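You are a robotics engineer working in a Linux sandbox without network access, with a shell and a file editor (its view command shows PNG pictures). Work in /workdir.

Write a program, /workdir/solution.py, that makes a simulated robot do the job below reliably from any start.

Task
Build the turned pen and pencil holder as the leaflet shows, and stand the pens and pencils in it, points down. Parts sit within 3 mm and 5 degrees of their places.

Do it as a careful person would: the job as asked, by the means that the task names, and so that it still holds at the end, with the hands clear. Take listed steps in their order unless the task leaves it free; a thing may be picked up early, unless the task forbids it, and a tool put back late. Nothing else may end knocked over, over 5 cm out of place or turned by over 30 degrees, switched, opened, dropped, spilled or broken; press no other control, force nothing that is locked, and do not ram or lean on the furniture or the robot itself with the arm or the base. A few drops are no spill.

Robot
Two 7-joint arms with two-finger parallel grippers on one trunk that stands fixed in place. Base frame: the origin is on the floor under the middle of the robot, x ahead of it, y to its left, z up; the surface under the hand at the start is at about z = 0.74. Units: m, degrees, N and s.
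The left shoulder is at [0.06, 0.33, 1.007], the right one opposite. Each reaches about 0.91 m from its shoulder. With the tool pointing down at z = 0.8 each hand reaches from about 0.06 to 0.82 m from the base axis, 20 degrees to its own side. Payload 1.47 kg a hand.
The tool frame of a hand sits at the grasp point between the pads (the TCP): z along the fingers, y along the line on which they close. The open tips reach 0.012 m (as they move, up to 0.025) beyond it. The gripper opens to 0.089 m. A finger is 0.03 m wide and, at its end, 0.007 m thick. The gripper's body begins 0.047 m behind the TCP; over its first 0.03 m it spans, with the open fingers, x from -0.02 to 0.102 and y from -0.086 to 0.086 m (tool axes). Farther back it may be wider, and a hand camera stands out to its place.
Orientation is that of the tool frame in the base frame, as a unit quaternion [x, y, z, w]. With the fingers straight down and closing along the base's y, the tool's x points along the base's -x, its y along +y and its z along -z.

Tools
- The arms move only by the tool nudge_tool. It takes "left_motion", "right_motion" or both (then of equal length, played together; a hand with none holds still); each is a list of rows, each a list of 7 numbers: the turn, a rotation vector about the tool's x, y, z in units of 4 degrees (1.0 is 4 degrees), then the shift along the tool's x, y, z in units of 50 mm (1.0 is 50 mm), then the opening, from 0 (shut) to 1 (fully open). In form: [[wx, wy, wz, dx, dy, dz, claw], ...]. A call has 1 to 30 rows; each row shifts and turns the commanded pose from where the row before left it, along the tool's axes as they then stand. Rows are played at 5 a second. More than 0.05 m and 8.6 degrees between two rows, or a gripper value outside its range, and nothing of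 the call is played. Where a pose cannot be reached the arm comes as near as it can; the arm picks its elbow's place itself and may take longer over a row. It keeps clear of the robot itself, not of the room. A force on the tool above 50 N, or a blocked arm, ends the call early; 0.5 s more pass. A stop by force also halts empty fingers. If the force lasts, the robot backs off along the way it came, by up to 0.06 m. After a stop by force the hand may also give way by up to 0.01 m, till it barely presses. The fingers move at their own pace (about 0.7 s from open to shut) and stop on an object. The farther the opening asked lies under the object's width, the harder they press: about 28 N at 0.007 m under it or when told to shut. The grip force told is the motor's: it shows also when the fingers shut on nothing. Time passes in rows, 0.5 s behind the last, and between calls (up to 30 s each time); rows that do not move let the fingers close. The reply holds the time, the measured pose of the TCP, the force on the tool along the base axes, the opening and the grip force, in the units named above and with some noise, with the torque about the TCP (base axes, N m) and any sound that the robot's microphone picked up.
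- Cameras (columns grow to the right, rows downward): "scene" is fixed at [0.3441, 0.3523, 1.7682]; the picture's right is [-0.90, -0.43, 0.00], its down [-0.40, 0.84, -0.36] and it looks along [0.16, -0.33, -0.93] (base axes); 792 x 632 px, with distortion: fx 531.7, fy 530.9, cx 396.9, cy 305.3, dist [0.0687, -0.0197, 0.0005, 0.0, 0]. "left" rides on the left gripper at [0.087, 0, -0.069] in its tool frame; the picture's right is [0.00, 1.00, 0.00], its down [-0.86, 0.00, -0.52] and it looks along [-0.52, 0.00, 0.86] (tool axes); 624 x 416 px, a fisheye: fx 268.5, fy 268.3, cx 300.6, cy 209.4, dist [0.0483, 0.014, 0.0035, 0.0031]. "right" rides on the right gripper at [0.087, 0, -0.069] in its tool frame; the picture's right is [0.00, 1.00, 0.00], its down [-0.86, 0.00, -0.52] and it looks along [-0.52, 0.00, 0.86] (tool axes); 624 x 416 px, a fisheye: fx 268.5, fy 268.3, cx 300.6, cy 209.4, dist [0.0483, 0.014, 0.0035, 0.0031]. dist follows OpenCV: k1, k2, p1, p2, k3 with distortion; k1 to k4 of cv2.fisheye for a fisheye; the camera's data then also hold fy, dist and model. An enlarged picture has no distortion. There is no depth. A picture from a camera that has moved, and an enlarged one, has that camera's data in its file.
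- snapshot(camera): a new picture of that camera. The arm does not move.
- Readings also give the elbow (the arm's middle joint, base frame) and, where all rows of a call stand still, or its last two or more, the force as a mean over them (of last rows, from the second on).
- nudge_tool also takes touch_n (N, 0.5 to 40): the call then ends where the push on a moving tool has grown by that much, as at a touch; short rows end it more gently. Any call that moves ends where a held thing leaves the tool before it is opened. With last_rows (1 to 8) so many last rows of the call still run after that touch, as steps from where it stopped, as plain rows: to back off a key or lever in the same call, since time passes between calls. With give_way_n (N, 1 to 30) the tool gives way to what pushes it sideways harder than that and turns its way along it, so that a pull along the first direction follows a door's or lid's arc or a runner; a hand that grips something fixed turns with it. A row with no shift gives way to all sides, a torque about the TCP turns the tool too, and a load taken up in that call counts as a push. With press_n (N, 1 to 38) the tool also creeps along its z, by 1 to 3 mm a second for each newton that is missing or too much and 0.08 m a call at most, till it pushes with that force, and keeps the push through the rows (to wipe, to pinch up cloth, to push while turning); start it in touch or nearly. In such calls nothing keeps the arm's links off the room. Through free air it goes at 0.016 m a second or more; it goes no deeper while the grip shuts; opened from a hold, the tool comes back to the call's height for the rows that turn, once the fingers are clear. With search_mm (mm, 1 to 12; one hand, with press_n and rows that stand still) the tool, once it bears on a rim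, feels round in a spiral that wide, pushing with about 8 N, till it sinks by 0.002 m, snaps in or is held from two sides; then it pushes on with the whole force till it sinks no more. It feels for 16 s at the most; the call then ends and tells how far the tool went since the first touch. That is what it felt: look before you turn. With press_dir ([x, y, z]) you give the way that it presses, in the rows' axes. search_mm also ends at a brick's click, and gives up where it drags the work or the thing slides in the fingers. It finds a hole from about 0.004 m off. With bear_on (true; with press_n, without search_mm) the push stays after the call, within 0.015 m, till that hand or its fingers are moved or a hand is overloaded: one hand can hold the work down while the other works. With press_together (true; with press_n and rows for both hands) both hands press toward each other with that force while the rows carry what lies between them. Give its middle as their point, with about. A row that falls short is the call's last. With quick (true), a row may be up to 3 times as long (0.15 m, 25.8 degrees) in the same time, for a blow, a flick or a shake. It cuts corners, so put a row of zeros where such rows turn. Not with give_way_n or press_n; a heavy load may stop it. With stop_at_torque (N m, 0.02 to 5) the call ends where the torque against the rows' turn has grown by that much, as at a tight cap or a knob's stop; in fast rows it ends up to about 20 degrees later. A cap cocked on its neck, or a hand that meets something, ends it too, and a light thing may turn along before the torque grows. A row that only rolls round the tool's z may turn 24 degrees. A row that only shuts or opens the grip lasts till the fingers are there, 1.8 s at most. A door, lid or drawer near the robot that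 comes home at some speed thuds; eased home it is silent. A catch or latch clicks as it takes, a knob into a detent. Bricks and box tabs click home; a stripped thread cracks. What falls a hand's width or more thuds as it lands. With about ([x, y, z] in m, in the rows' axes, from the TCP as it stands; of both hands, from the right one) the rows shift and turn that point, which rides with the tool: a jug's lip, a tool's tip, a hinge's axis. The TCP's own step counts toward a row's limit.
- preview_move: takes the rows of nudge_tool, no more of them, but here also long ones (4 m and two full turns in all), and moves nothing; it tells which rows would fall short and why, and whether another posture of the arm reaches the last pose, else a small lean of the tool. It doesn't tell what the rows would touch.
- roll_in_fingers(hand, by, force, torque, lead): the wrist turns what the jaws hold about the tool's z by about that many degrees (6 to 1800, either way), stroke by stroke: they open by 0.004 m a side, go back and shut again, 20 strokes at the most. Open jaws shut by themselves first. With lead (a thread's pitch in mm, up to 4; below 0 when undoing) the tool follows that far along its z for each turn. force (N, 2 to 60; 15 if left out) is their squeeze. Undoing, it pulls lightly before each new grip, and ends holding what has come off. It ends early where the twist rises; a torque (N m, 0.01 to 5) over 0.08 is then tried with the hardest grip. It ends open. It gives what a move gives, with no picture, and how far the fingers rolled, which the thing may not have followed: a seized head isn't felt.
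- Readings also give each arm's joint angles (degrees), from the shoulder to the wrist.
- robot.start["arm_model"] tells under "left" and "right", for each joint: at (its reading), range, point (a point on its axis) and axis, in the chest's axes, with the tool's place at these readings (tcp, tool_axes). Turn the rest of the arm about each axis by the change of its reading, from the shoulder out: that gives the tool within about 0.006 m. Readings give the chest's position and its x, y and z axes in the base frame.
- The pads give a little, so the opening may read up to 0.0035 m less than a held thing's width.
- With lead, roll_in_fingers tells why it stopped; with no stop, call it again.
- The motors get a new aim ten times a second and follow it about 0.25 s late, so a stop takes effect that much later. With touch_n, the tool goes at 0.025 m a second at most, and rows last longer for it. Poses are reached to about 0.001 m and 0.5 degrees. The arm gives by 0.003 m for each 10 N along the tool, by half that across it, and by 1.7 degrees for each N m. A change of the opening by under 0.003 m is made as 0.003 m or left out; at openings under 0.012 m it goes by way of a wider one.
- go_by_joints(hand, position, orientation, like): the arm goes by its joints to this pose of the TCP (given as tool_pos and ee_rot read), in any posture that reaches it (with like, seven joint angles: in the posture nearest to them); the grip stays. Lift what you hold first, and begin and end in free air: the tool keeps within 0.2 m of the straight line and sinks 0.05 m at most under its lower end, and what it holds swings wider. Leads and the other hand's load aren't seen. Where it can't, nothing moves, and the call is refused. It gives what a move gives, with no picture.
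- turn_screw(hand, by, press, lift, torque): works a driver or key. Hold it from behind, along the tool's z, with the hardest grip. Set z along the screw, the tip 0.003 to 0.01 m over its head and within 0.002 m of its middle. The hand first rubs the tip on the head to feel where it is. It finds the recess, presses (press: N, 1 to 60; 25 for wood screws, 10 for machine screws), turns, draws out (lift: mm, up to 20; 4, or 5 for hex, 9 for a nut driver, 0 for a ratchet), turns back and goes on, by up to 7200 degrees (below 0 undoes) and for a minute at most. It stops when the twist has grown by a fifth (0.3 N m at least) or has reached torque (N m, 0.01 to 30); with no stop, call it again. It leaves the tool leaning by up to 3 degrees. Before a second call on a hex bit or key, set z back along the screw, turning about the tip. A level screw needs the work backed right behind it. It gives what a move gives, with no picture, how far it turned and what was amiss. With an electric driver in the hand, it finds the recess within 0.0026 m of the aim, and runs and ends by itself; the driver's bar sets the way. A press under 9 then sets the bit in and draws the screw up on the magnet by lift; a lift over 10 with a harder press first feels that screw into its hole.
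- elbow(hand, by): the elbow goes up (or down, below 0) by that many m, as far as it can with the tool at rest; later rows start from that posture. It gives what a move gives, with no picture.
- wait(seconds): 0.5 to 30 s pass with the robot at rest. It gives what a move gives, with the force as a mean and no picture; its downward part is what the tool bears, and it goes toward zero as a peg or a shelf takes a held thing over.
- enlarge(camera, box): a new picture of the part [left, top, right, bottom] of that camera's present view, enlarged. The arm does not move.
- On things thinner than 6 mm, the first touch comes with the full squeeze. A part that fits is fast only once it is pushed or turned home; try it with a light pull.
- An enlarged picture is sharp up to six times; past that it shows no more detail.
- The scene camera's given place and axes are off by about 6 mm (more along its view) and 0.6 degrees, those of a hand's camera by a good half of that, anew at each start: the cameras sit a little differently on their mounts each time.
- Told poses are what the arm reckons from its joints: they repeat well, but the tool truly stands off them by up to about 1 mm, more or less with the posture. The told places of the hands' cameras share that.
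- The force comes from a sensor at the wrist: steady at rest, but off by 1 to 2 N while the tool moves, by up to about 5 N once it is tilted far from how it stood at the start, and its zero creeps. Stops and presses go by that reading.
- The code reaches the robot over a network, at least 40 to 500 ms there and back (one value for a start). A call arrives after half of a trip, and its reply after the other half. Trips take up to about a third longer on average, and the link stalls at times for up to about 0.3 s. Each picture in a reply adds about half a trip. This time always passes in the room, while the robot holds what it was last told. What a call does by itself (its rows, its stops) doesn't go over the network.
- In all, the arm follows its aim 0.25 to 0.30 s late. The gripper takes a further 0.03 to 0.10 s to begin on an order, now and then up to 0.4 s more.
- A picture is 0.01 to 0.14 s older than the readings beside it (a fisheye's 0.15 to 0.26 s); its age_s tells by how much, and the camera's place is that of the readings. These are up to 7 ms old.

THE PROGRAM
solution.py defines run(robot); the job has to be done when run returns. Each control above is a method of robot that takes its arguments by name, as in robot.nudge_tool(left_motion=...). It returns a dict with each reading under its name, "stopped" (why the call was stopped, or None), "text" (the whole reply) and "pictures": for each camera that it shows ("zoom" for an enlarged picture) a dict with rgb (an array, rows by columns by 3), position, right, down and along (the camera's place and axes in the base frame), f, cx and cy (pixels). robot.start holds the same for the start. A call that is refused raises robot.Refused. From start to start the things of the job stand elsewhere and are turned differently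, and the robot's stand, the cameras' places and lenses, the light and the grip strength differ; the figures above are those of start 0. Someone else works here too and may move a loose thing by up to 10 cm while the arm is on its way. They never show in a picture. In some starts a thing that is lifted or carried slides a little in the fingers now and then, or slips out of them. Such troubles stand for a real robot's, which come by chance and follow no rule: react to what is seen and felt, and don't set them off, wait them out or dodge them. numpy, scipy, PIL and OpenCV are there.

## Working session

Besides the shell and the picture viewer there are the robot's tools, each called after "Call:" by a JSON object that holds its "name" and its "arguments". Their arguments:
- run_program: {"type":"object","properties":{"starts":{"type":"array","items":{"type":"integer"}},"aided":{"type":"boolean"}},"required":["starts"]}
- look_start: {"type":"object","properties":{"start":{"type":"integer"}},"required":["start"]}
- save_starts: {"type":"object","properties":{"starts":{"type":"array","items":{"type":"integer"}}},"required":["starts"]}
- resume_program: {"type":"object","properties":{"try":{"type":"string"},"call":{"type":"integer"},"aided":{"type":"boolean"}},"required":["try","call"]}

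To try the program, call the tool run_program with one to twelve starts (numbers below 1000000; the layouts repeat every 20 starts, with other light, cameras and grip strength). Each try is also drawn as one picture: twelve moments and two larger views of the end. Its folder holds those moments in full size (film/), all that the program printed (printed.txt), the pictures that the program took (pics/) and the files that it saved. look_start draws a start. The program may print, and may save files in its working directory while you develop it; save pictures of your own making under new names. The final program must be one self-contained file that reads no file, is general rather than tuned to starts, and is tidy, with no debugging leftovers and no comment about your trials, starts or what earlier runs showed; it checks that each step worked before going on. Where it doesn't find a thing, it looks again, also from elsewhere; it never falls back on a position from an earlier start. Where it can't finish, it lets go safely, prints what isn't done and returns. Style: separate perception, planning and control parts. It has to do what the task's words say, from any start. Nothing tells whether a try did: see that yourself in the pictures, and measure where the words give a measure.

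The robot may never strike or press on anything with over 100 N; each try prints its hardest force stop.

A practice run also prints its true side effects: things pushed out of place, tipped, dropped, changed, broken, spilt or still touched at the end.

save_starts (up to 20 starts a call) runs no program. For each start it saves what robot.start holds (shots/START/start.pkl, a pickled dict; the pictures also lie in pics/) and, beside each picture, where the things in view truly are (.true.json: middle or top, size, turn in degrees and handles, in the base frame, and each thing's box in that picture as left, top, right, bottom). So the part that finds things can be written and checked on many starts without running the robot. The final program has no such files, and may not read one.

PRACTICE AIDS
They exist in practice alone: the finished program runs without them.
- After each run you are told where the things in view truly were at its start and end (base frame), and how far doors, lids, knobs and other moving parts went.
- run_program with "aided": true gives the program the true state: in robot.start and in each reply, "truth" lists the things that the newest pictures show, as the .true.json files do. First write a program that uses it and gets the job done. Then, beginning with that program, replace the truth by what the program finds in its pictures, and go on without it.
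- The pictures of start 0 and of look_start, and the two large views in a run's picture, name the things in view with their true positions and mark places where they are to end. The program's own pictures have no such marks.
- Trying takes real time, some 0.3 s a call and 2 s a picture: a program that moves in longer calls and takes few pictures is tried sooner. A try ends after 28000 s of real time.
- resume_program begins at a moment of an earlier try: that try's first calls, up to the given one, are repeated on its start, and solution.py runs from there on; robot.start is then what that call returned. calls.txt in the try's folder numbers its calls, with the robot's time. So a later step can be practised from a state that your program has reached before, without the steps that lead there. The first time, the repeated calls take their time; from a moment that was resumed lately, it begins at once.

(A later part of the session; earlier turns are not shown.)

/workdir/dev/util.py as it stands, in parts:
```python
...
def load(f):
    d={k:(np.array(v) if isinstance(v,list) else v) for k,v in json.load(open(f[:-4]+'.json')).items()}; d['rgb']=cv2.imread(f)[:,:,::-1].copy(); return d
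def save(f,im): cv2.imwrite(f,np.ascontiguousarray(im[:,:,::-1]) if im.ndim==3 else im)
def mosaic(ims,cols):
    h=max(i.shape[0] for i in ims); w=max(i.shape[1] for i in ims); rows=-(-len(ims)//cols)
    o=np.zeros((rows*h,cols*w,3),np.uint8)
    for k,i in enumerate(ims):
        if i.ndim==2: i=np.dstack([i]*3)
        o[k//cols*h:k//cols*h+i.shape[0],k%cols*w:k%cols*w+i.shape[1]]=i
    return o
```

```bash
cd /workdir && ls -la . dev runs && cat dev/lib0.py dev/kin.py dev/util.py
```

```text
.:
total 44
drwxr-xr-x  7 agent agent 4096 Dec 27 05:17 .
drwxr-xr-x 22 root  root  4096 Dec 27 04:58 ..
drwxr-xr-x  2 agent agent 4096 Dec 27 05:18 dev
drwxr-xr-x  2 agent agent 4096 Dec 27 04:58 pics
drwxr-xr-x 20 agent agent 4096 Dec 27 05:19 runs
drwxr-xr-x 22 agent agent 4096 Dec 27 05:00 shots
-rw-r--r--  1 agent agent 8197 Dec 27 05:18 solution.py
drwxr-xr-x  3 agent agent 4096 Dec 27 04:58 start0

dev:
total 22272
drwxr-xr-x 2 agent agent    4096 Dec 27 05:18 .
drwxr-xr-x 7 agent agent    4096 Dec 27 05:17 ..
-rw-r--r-- 1 agent agent 2960615 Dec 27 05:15 a.png
-rw-r--r-- 1 agent agent 3910483 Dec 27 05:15 b.png
-rw-r--r-- 1 agent agent 2007015 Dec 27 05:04 c.png
-rw-r--r-- 1 agent agent    8197 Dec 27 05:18 collect1.py
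-rw-r--r-- 1 agent agent    1800 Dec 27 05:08 kin.py
-rw-r--r-- 1 agent agent     904 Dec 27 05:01 lay.py
-rw-r--r-- 1 agent agent 2865543 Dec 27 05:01 lay0.png
-rw-r--r-- 1 agent agent 2456867 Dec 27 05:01 lay12.png
-rw-r--r-- 1 agent agent 2950085 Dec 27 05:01 lay16.png
-rw-r--r-- 1 agent agent 2799223 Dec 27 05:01 lay4.png
-rw-r--r-- 1 agent agent 2790654 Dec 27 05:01 lay8.png
-rw-r--r-- 1 agent agent    3211 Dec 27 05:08 lib0.py
-rw-r--r-- 1 agent agent     841 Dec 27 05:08 t1.py
-rw-r--r-- 1 agent agent    1493 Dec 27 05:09 t2.py
-rw-r--r-- 1 agent agent    1103 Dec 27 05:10 t3.py
-rw-r--r-- 1 agent agent     683 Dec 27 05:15 t4.py
-rw-r--r-- 1 agent agent     710 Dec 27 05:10 util.py

runs:
total 80
drwxr-xr-x 20 agent agent 4096 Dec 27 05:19 .
drwxr-xr-x  7 agent agent 4096 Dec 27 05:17 ..
drwxr-xr-x  4 agent agent 4096 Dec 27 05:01 002_start0
drwxr-xr-x  4 agent agent 4096 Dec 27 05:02 003_start0
drwxr-xr-x  4 agent agent 4096 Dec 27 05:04 004_start0
drwxr-xr-x  4 agent agent 4096 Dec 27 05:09 005_start0
drwxr-xr-x  4 agent agent 4096 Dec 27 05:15 006_start0
drwxr-xr-x  4 agent agent 4096 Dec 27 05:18 007_start20
drwxr-xr-x  4 agent agent 4096 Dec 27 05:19 008_start21
drwxr-xr-x  4 agent agent 4096 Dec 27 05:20 008_start22
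drwxr-xr-x  4 agent agent 4096 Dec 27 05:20 008_start23
drwxr-xr-x  4 agent agent 4096 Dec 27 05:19 008_start24
drwxr-xr-x  4 agent agent 4096 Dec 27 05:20 008_start25
drwxr-xr-x  4 agent agent 4096 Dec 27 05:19 008_start26
drwxr-xr-x  4 agent agent 4096 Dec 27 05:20 008_start28
drwxr-xr-x  4 agent agent 4096 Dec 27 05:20 008_start30
drwxr-xr-x  4 agent agent 4096 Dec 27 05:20 008_start33
drwxr-xr-x  4 agent agent 4096 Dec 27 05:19 008_start34
drwxr-xr-x  4 agent agent 4096 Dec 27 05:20 008_start38
drwxr-xr-x  4 agent agent 4096 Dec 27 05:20 008_start39
import numpy as np, time
from scipy.spatial.transform import Rotation as Rot
DOWN=np.array([[-1.,0,0],[0,1,0],[0,0,-1]])
def down(yaw, pitch=0):
    return Rot.from_euler('z',yaw,degrees=True).as_matrix()@DOWN@Rot.from_euler('y',pitch,degrees=True).as_matrix()
class Ctl:
    def __init__(s,robot):
        s.r=robot; s.last=robot.start; s.claw={'left':1.,'right':1.}
    def pose(s,h):
        return np.array(s.last[h+'_tool_pos']), Rot.from_quat(s.last[h+'_ee_rot']).as_matrix()
    def rows(s,h,p,R,claw,step=0.04,rstep=7.):
        p0,R0=s.pose(h)
        rv=Rot.from_matrix(R0.T@R).as_rotvec()
        n=max(1,int(np.ceil(max(np.linalg.norm(p-p0)/step,np.degrees(np.linalg.norm(rv))/rstep))))
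        out=[];Rc=R0
        for i in range(n):
            d=Rc.T@(p-p0)/n
            out.append([*(np.degrees(rv/n)/4),*(d/0.05),claw])
            Rc=Rc@Rot.from_rotvec(rv/n).as_matrix()
        return [[float(v) for v in r] for r in out]
    def move(s,h,p,R=None,claw=None,step=0.04,**kw):
        p=np.array(p,float)
        if R is None: R=s.pose(h)[1]
        if claw is not None: s.claw[h]=claw
        rows=s.rows(h,p,R,s.claw[h],step)
        for i in range(0,len(rows),30):
            s.last=s.r.nudge_tool(**{h+'_motion':rows[i:i+30]},**kw)
            if s.last['stopped']: break
        p1,R1=s.pose(h)
        print('move',h,'t',s.last['clock'],'err mm',np.round((p1-p)*1000,1),'deg',np.round(Rot.from_matrix(R1@R.T).as_rotvec(degrees=True),2),s.last['stopped'],'F',s.last[h+'_contact_force'],list(s.last['pictures']))
        return s.last
CAMP=np.array([0.087,0,-0.069])
def project(pic,P):
    P=np.atleast_2d(P)-pic['position']
    x,y,z=P@pic['right'],P@pic['down'],P@pic['along']
    m=pic.get('model'); d=pic.get('dist')
    if m=='fisheye':
        r=np.hypot(x,y)+1e-12; th=np.arctan2(r,z)
        s=th*(1+d[0]*th**2+d[1]*th**4+d[2]*th**6+d[3]*th**8)/r
        u,v=x*s,y*s
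    else:
        u,v=x/z,y/z
        if d is not None:
            r2=u*u+v*v; k=1+d[0]*r2+d[1]*r2**2+d[4]*r2**3
            u,v=u*k+2*d[2]*u*v+d[3]*(r2+2*u*u), v*k+d[2]*(r2+2*v*v)+2*d[3]*u*v
    return np.stack([pic['f']*u+pic['cx'],pic.get('fy',pic['f'])*v+pic['cy']],1)
def zoom_at(c,h,P,rad):
    pic=c.r.snapshot(camera=h)['pictures'][h]
    u=project(pic,P)[0]; s=pic['f']*rad/np.linalg.norm(P-pic['position'])
    box=[int(u[0]-s),int(u[1]-s),int(u[0]+s),int(u[1]+s)]
    box=[max(0,box[0]),max(0,box[1]),min(624,box[2]),min(416,box[3])]
    r=c.r.enlarge(camera=h,box=box); print(box,r['text'])
    return r['pictures']['zoom']
def cam_pose(P,dist,elev,yaw,pitch):
    R=down(yaw,pitch)
    e=np.radians(elev); a=np.radians(yaw)
    cam=np.array(P)+dist*np.array([-np.cos(e)*np.cos(a),-np.cos(e)*np.sin(a),np.sin(e)])
    return cam-R@CAMP,R
def orient(az,tilt): return down(az+180,tilt)
def joints_go(c,h,p,R,like):
    c.last=c.r.go_by_joints(hand=h,position=[float(v) for v in p],orientation=[float(v) for v in Rot.from_matrix(R).as_quat()],like=[float(v) for v in like])
    print('joints',h,c.last['clock'],c.last[h+'_tool_pos'],c.last[h+'_joint angles'],c.last['stopped'])
def save_state(c,name):
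    import pickle
    pickle.dump({k:v for k,v in c.last.items() if k!='pictures'},open(name,'wb'))
import numpy as np
from scipy.spatial.transform import Rotation as Rot
class Arm:
    def __init__(self, start, hand):
        m = start['arm_model'][hand]
        self.at = np.radians(m['at']); self.range = np.radians(m['range'])
        C = np.array(start['chest axes']).T; o=np.array(start['chest position'])
        self.point = np.array(m['point'])@C.T+o
        ax = np.array(m['axis'])@C.T; self.axis=ax/np.linalg.norm(ax,axis=1,keepdims=True)
        self.tcp = C@np.array(m['tcp'])+o
        self.R = Rot.from_matrix(C@np.array(m['tool_axes']).T).as_matrix()
    def fk(self,q):
        q=np.atleast_2d(q); n=len(q)
        R=np.tile(np.eye(3),(n,1,1)); t=np.zeros((n,3)); P=[];A=[]
        for j in range(7):
            P.append(R@self.point[j]+t); A.append(R@self.axis[j])
            Rj=Rot.from_rotvec((q[:,j]-self.at[j])[:,None]*self.axis[j]).as_matrix()
            t=t+np.einsum('nij,nj->ni',R,self.point[j]-Rj@self.point[j]); R=R@Rj
        return R@self.tcp+t,R@self.R,np.stack(P,1),np.stack(A,1)
    def ik(self,p,R,q0,rest=None,iters=60):
        q=np.array(np.broadcast_to(q0,(len(p),7)))
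        for it in range(iters):
            pc,Rc,P,A=self.fk(q)
            e=np.hstack([p-pc,0.25*Rot.from_matrix(R@Rc.transpose(0,2,1)).as_rotvec()])
            J=np.concatenate([np.cross(A,pc[:,None]-P),0.25*A],2).transpose(0,2,1)
            Ji=J.transpose(0,2,1)@np.linalg.inv(J@J.transpose(0,2,1)+2e-4*np.eye(6))
            dq=np.einsum('nij,nj->ni',Ji,e)
            if it<iters-10:
                g=np.zeros_like(q); g[:,2]=-0.3*q[:,2]; g[:,4]=-0.1*q[:,4]
                dq+=g-np.einsum('nij,nj->ni',Ji@J,g)
            dq/=np.maximum(1,np.abs(dq).max(1,keepdims=True)/0.3)
            q=np.clip(q+dq,self.range[:,0],self.range[:,1])
        return q,np.linalg.norm(e,axis=1)
import json,cv2,glob,pickle,numpy as np,sys
sys.path.insert(0,'/workdir/dev')
np.set_printoptions(precision=4,suppress=True,linewidth=160)
def load(f):
    d={k:(np.array(v) if isinstance(v,list) else v) for k,v in json.load(open(f[:-4]+'.json')).items()}; d['rgb']=cv2.imread(f)[:,:,::-1].copy(); return d
def save(f,im): cv2.imwrite(f,np.ascontiguousarray(im[:,:,::-1]) if im.ndim==3 else im)
def mosaic(ims,cols):
    h=max(i.shape[0] for i in ims); w=max(i.shape[1] for i in ims); rows=-(-len(ims)//cols)
    o=np.zeros((rows*h,cols*w,3),np.uint8)
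    for k,i in enumerate(ims):
        if i.ndim==2: i=np.dstack([i]*3)
        o[k//cols*h:k//cols*h+i.shape[0],k%cols*w:k%cols*w+i.shape[1]]=i
    return o
```

```bash
cd /workdir && cat dev/collect1.py && cat shots/0/pics/*scene*.true.json | head -c 6000
```

```text
import numpy as np, time
from scipy.spatial.transform import Rotation as Rot
DOWN=np.array([[-1.,0,0],[0,1,0],[0,0,-1]])
def down(yaw, pitch=0):
    return Rot.from_euler('z',yaw,degrees=True).as_matrix()@DOWN@Rot.from_euler('y',pitch,degrees=True).as_matrix()
class Ctl:
    def __init__(s,robot):
        s.r=robot; s.last=robot.start; s.claw={'left':1.,'right':1.}
    def pose(s,h):
        return np.array(s.last[h+'_tool_pos']), Rot.from_quat(s.last[h+'_ee_rot']).as_matrix()
    def rows(s,h,p,R,claw,step=0.04,rstep=7.):
        p0,R0=s.pose(h)
        rv=Rot.from_matrix(R0.T@R).as_rotvec()
        n=max(1,int(np.ceil(max(np.linalg.norm(p-p0)/step,np.degrees(np.linalg.norm(rv))/rstep))))
        out=[];Rc=R0
        for i in range(n):
            d=Rc.T@(p-p0)/n
            out.append([*(np.degrees(rv/n)/4),*(d/0.05),claw])
            Rc=Rc@Rot.from_rotvec(rv/n).as_matrix()
        return [[float(v) for v in r] for r in out]
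    def move(s,h,p,R=None,claw=None,step=0.04,**kw):
        p=np.array(p,float)
        if R is None: R=s.pose(h)[1]
        if claw is not None: s.claw[h]=claw
        rows=s.rows(h,p,R,s.claw[h],step)
        for i in range(0,len(rows),30):
            s.last=s.r.nudge_tool(**{h+'_motion':rows[i:i+30]},**kw)
            if s.last['stopped']: break
        p1,R1=s.pose(h)
        if s.last['stopped'] or np.linalg.norm(p1-p)>0.003: print('move',h,'t',s.last['clock'],'err mm',np.round((p1-p)*1000,1),'deg',np.round(Rot.from_matrix(R1@R.T).as_rotvec(degrees=True),2),s.last['stopped'],'F',s.last[h+'_contact_force'],list(s.last['pictures']))
        return s.last
CAMP=np.array([0.087,0,-0.069])
def project(pic,P):
    P=np.atleast_2d(P)-pic['position']
    x,y,z=P@pic['right'],P@pic['down'],P@pic['along']
    m=pic.get('model'); d=pic.get('dist')
    if m=='fisheye':
        r=np.hypot(x,y)+1e-12; th=np.arctan2(r,z)
        s=th*(1+d[0]*th**2+d[1]*th**4+d[2]*th**6+d[3]*th**8)/r
        u,v=x*s,y*s
    else:
        u,v=x/z,y/z
        if d is not None:
            r2=u*u+v*v; k=1+d[0]*r2+d[1]*r2**2+d[4]*r2**3
            u,v=u*k+2*d[2]*u*v+d[3]*(r2+2*u*u), v*k+d[2]*(r2+2*v*v)+2*d[3]*u*v
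    return np.stack([pic['f']*u+pic['cx'],pic.get('fy',pic['f'])*v+pic['cy']],1)
def zoom_at(c,h,P,rad):
    pic=c.r.snapshot(camera=h)['pictures'][h]
    u=project(pic,P)[0]; s=pic['f']*rad/np.linalg.norm(P-pic['position'])
    box=[int(u[0]-s),int(u[1]-s),int(u[0]+s),int(u[1]+s)]
    box=[max(0,box[0]),max(0,box[1]),min(624,box[2]),min(416,box[3])]
    r=c.r.enlarge(camera=h,box=box); print(box,r['text'])
    return r['pictures']['zoom']
def cam_pose(P,dist,elev,yaw,pitch):
    R=down(yaw,pitch)
    e=np.radians(elev); a=np.radians(yaw)
    cam=np.array(P)+dist*np.array([-np.cos(e)*np.cos(a),-np.cos(e)*np.sin(a),np.sin(e)])
    return cam-R@CAMP,R
def orient(az,tilt): return down(az+180,tilt)
def joints_go(c,h,p,R,like):
    c.last=c.r.go_by_joints(hand=h,position=[float(v) for v in p],orientation=[float(v) for v in Rot.from_matrix(R).as_quat()],like=[float(v) for v in like])
    0 and print('joints',h,c.last['clock'],c.last[h+'_tool_pos'],c.last[h+'_joint angles'],c.last['stopped'])
def save_state(c,name):
    import pickle
    pickle.dump({k:v for k,v in c.last.items() if k!='pictures'},open(name,'wb'))
import numpy as np
from scipy.spatial.transform import Rotation as Rot
class Arm:
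    def __init__(self, start, hand):
        m = start['arm_model'][hand]
        self.at = np.radians(m['at']); self.range = np.radians(m['range'])
        C = np.array(start['chest axes']).T; o=np.array(start['chest position'])
        self.point = np.array(m['point'])@C.T+o
        ax = np.array(m['axis'])@C.T; self.axis=ax/np.linalg.norm(ax,axis=1,keepdims=True)
        self.tcp = C@np.array(m['tcp'])+o
        self.R = Rot.from_matrix(C@np.array(m['tool_axes']).T).as_matrix()
    def fk(self,q):
        q=np.atleast_2d(q); n=len(q)
        R=np.tile(np.eye(3),(n,1,1)); t=np.zeros((n,3)); P=[];A=[]
        for j in range(7):
            P.append(R@self.point[j]+t); A.append(R@self.axis[j])
            Rj=Rot.from_rotvec((q[:,j]-self.at[j])[:,None]*self.axis[j]).as_matrix()
            t=t+np.einsum('nij,nj->ni',R,self.point[j]-Rj@self.point[j]); R=R@Rj
        return R@self.tcp+t,R@self.R,np.stack(P,1),np.stack(A,1)
    def ik(self,p,R,q0,rest=None,iters=60):
        q=np.array(np.broadcast_to(q0,(len(p),7)))
        for it in range(iters):
            pc,Rc,P,A=self.fk(q)
            e=np.hstack([p-pc,0.25*Rot.from_matrix(R@Rc.transpose(0,2,1)).as_rotvec()])
            J=np.concatenate([np.cross(A,pc[:,None]-P),0.25*A],2).transpose(0,2,1)
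            Ji=J.transpose(0,2,1)@np.linalg.inv(J@J.transpose(0,2,1)+2e-4*np.eye(6))
            dq=np.einsum('nij,nj->ni',Ji,e)
            if it<iters-10:
                g=np.zeros_like(q); g[:,2]=-0.3*q[:,2]; g[:,4]=-0.1*q[:,4]
                dq+=g-np.einsum('nij,nj->ni',Ji@J,g)
            dq/=np.maximum(1,np.abs(dq).max(1,keepdims=True)/0.3)
            q=np.clip(q+dq,self.range[:,0],self.range[:,1])
        return q,np.linalg.norm(e,axis=1)
import pickle
LOG=[]
def rec(c,h,tag,r):
    LOG.append(dict(tag=tag,hand=h,pic=list(r['pictures'].values())[0],state={k:v for k,v in c.last.items() if k not in('pictures','truth','text')},truth=r.get('truth')))
def zoom(c,h,P,rad,tag):
    p,R=c.pose(h); pic=dict(c.r.start['pictures'][h]); m=c.mount[h]
    pic['position']=p+R@m[0]; pic['right'],pic['down'],pic['along']=(R@m[1]).T
    u=project(pic,P)[0]; s=pic['f']*rad/np.linalg.norm(P-pic['position'])
    box=[int(u[0]-s),int(u[1]-s),int(u[0]+s),int(u[1]+s)]
    H,W=pic['rgb'].shape[:2]
    box=[max(0,box[0]),max(0,box[1]),min(W,box[2]),min(H,box[3])]
    rec(c,h,tag,c.r.enlarge(camera=h,box=box))
def run(robot):
    c=Ctl(robot); c.mount={}
    for h in ['left','right']:
        p,R=c.pose(h); pic=robot.start['pictures'][h]
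        c.mount[h]=(R.T@(pic['position']-p),R.T@np.array([pic['right'],pic['down'],pic['along']]).T)
    T={t['name']:np.array(t['centre']) for t in robot.start['truth']}
    arms={h:Arm(robot.start,h) for h in ['left','right']}
    nat=[0,0,0,120,0,40,0]
    joints_go(c,'left',[0.48,0.40,1.10],orient(0,30),nat)
    joints_go(c,'right',[0.48,-0.35,1.10],orient(0,30),nat)
    c.last=robot.wait(seconds=0.5)
    rec(c,'scene','scene',robot.snapshot(camera='scene'))
    for h,s in [('left',1),('right',-1)]:
        rec(c,h,'survey',robot.snapshot(camera=h))
        home=c.pose(h)[0]
        c.move(h,[0.48,0.12 if s>0 else -0.07,1.10],orient(-20*s,30)); c.last=robot.wait(seconds=0.5)
        rec(c,h,'survey',robot.snapshot(camera=h))
        for claw,rad in [(0.25,0.035),(0.6,0.05),(1,0.07)]:
            c.move(h,*c.pose(h),claw=claw); c.last=robot.wait(seconds=0.7)
            p,R=c.pose(h); zoom(c,h,p+R[:,2]*0.002,rad,'fingers')
        names=['cup foot','walnut band','tall maple ring','red band','grooved cup rim','desk base'] if s>0 else ['drilled top','paper clip dish','desk base']
        sh=np.array([0.06,0.33*s,0]); names=[n for n in names if np.hypot(*(T[n]-sh)[:2])<0.72]
        n=names[int(T['cup foot'][0]*1000)%len(names)]; P=T[n]
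        rad_az=np.degrees(np.arctan2(*(P-sh)[1::-1]))
        pens=np.array([t['centre'] for t in robot.start['truth'] if 'pen' in t['name'][-6:]])
        zl=0.86 if np.linalg.norm((pens-P)[:,:2],axis=1).min()>0.17 else 0.95
        for daz,tilt,dz,back in [(0,20,0,0),(40,15,0,0.02),(-40,15,0,0.02),(0,38,0,0.13),(0,20,0.12,0.0)]:
            R=orient(rad_az+daz,tilt); a=np.radians(rad_az+daz); p=np.array([P[0]-back*np.cos(a),P[1]-back*np.sin(a),zl+dz if back<0.1 else max(zl,0.93)])
            q,e=arms[h].ik(p[None],R[None],np.radians(nat))
            if e[0]>1e-3 or q[0,3]<0.7 or q[0,3]>2.9: continue
            if daz==0 and back==0 and dz==0: c.move(h,[p[0],p[1],0.98],R)
            c.move(h,p,R); c.last=robot.wait(seconds=0.5)
            zoom(c,h,P,0.12 if n=='desk base' else 0.055,n)
        p,R=c.pose(h); c.move(h,[p[0],p[1],max(p[2],0.98)],R); c.move(h,home,orient(0,30))
    for l in LOG:
        l['pic']=dict(l['pic']); import cv2; l['pic']['rgb']=cv2.imencode('.png',l['pic']['rgb'])[1]
    pickle.dump(dict(log=LOG,start=robot.start),open('log.pkl','wb'))
{"time_s": 0.0, "things": [{"name": "desk base", "centre": [0.594, -0.001, 0.75], "size": [0.19, 0.11, 0.02], "yaw": -93.0, "tilt": 0, "foot_top_z": [0.74, 0.76], "box": [321, 250, 373, 336]}, {"name": "cup foot", "centre": [0.575, 0.192, 0.76], "size": [0.08, 0.08, 0.041], "yaw": 80.0, "tilt": 0, "foot_top_z": [0.74, 0.781], "box": [300, 354, 345, 400]}, {"name": "walnut band", "centre": [0.702, 0.379, 0.748], "size": [0.08, 0.08, 0.016], "yaw": 139.0, "tilt": 0, "foot_top_z": [0.74, 0.756], "box": [189, 417, 236, 463]}, {"name": "tall maple ring", "centre": [0.717, 0.221, 0.757], "size": [0.08, 0.08, 0.035], "yaw": -96.0, "tilt": 0, "foot_top_z": [0.74, 0.775], "box": [227, 337, 273, 382]}, {"name": "red band",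 "centre": [0.433, 0.389, 0.748], "size": [0.08, 0.08, 0.016], "yaw": 44.0, "tilt": 0, "foot_top_z": [0.74, 0.756], "box": [317, 489, 363, 540]}, {"name": "grooved cup rim", "centre": [0.406, 0.056, 0.751], "size": [0.08, 0.08, 0.023], "yaw": 76.0, "tilt": 0, "foot_top_z": [0.74, 0.763], "box": [434, 347, 454, 373]}, {"name": "drilled top", "centre": [0.504, -0.203, 0.76], "size": [0.077, 0.077, 0.039], "yaw": -49.0, "tilt": 0, "foot_top_z": [0.74, 0.779], "box": [431, 213, 460, 238]}, {"name": "paper clip dish", "centre": [0.733, -0.133, 0.752], "size": [0.056, 0.056, 0.025], "yaw": -149.0, "tilt": 0, "foot_top_z": [0.74, 0.765], "box": [317, 201, 345, 227]}, {"name": "turned pen", "centre": [0.623, -0.256, 0.819], "size": [0.011, 0.011, 0.145], "yaw": 89.0, "tilt": 1, "foot_top_z": [0.746, 0.891], "box": [399, 149, 405, 184]}, {"name": "green pencil", "centre": [0.661, -0.255, 0.826], "size": [0.008, 0.008, 0.16], "yaw": 89.0, "tilt": 1, "foot_top_z": [0.746, 0.906], "box": [383, 137, 387, 175]}, {"name": "turned pen", "centre": [0.702, -0.257, 0.819], "size": [0.011, 0.011, 0.145], "yaw": 89.0, "tilt": 1, "foot_top_z": [0.746, 0.891], "box": [365, 134, 372, 169]}, {"name": "green pencil", "centre": [0.742, -0.256, 0.826], "size": [0.008, 0.008, 0.16], "yaw": 89.0, "tilt": 1, "foot_top_z": [0.746, 0.906], "box": [346, 122, 354, 161]}, {"name": "turned pen", "centre": [0.782, -0.259, 0.819], "size": [0.011, 0.011, 0.145], "yaw": 89.0, "tilt": 1, "foot_top_z": [0.746, 0.891], "box": [330, 119, 339, 155]}, {"name": "green pencil", "centre": [0.821, -0.259, 0.826], "size": [0.008, 0.008, 0.16], "yaw": 89.0, "tilt": 1, "foot_top_z": [0.746, 0.906], "box": [312, 106, 322, 147]}, {"name": "star knob", "centre": [0.515, -0.465, 0.752], "size": [0.05, 0.05, 0.024], "yaw": 90.0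, "tilt": 0, "foot_top_z": [0.74, 0.764], "box": [473, 125, 495, 146]}]}
```

View /workdir/start0/pics/000_scene.png

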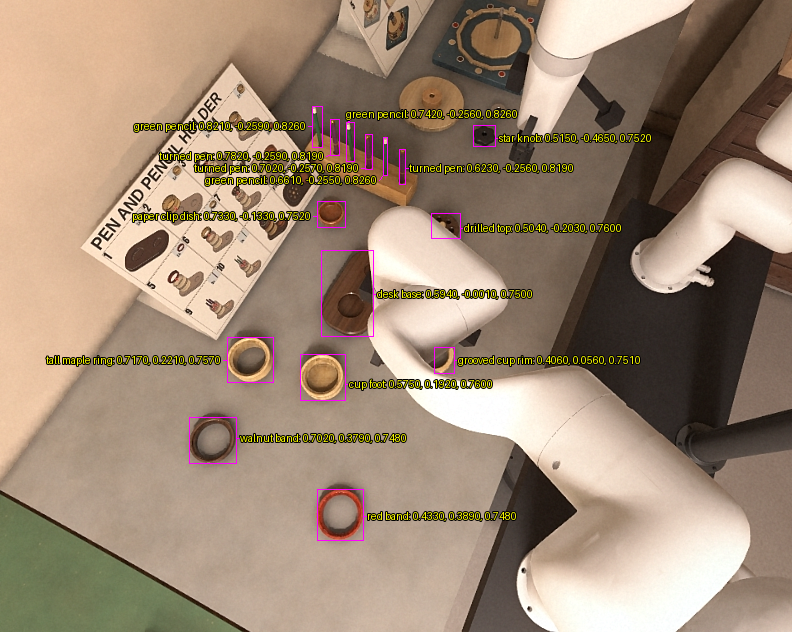

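```bash
cd /workdir && cat >> dev/util.py <<'EOF'
def loadlog(d):
    L=pickle.load(open(d+'/log.pkl','rb'))
    log=L['log'] if isinstance(L,dict) else L
    for l in log:
        p=l['pic']
        if p['rgb'].ndim<3: p['rgb']=cv2.imdecode(p['rgb'],1)
    return L
RUNS=sorted(glob.glob('/workdir/runs/00[78]_*/log.pkl')); RUNS=[r[:-8] for r in RUNS]
EOF
cat > dev/t5.py <<'EOF'
from util import *
ims=[]
for r in RUNS[:12]:
    L=loadlog(r)
    print(r,[ (l['tag'],l['hand'][0]) for l in L['log'] if l['tag'] not in('survey','fingers','scene')][::4])
L=loadlog(RUNS[1])
print({k:(v if k!='rgb' else v.shape) for k,v in L['log'][1]['pic'].items()})
print({k:(v if k!='rgb' else v.shape) for k,v in L['log'][3]['pic'].items()})
save('dev/a.png',mosaic([l['pic']['rgb'] for l in L['log'] if l['tag']=='survey'],2))
save('dev/b.png',mosaic([l['pic']['rgb'] for l in L['log'] if l['tag']=='fingers'],3))
EOF
python3 dev/t5.py
```

```text
/workdir/runs/007_start20 [('desk base', 'l'), ('desk base', 'l'), ('desk base', 'r')]
/workdir/runs/008_start21 [('red band', 'l'), ('drilled top', 'r')]
/workdir/runs/008_start22 [('walnut band', 'l'), ('walnut band', 'l'), ('drilled top', 'r')]
/workdir/runs/008_start23 [('desk base', 'l'), ('desk base', 'l'), ('desk base', 'r')]
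/workdir/runs/008_start24 [('red band', 'l'), ('desk base', 'r'), ('desk base', 'r')]
/workdir/runs/008_start25 [('walnut band', 'l'), ('walnut band', 'l'), ('drilled top', 'r')]
/workdir/runs/008_start26 [('grooved cup rim', 'l'), ('grooved cup rim', 'l'), ('drilled top', 'r')]
/workdir/runs/008_start28 [('walnut band', 'l'), ('walnut band', 'l'), ('desk base', 'r')]
/workdir/runs/008_start30 [('tall maple ring', 'l'), ('tall maple ring', 'l'), ('paper clip dish', 'r')]
/workdir/runs/008_start33 [('walnut band', 'l'), ('walnut band', 'l'), ('desk base', 'r')]
/workdir/runs/008_start38 [('walnut band', 'l'), ('walnut band', 'l'), ('desk base', 'r')]
/workdir/runs/008_start39 [('grooved cup rim', 'l'), ('grooved cup rim', 'l'), ('paper clip dish', 'r')]
{'position': array([0.5212, 0.4   , 1.2023]), 'right': array([-0.002 , -1.    , -0.0023]), 'down': array([-0.9997,  0.0019,  0.0222]), 'along': array([-0.0222,  0.0024, -0.9997]), 'f': 268.5, 'cx': 300.6, 'cy': 209.4, 'fy': 268.3, 'dist': array([0.0483, 0.014 , 0.0035, 0.0031]), 'model': 'fisheye', 'age_s': 0.161, 'rgb': (416, 624, 3)}
{'position': array([0.518 , 0.107 , 1.2034]), 'right': array([-0.3421, -0.9397,  0.0002]), 'down': array([-0.9396,  0.3421,  0.0125]), 'along': array([-0.0118,  0.0041, -0.9999]), 'f': 837.9, 'cx': 316.1, 'cy': -20.8, 'age_s': 0.168, 'rgb': (624, 624, 3)}
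```

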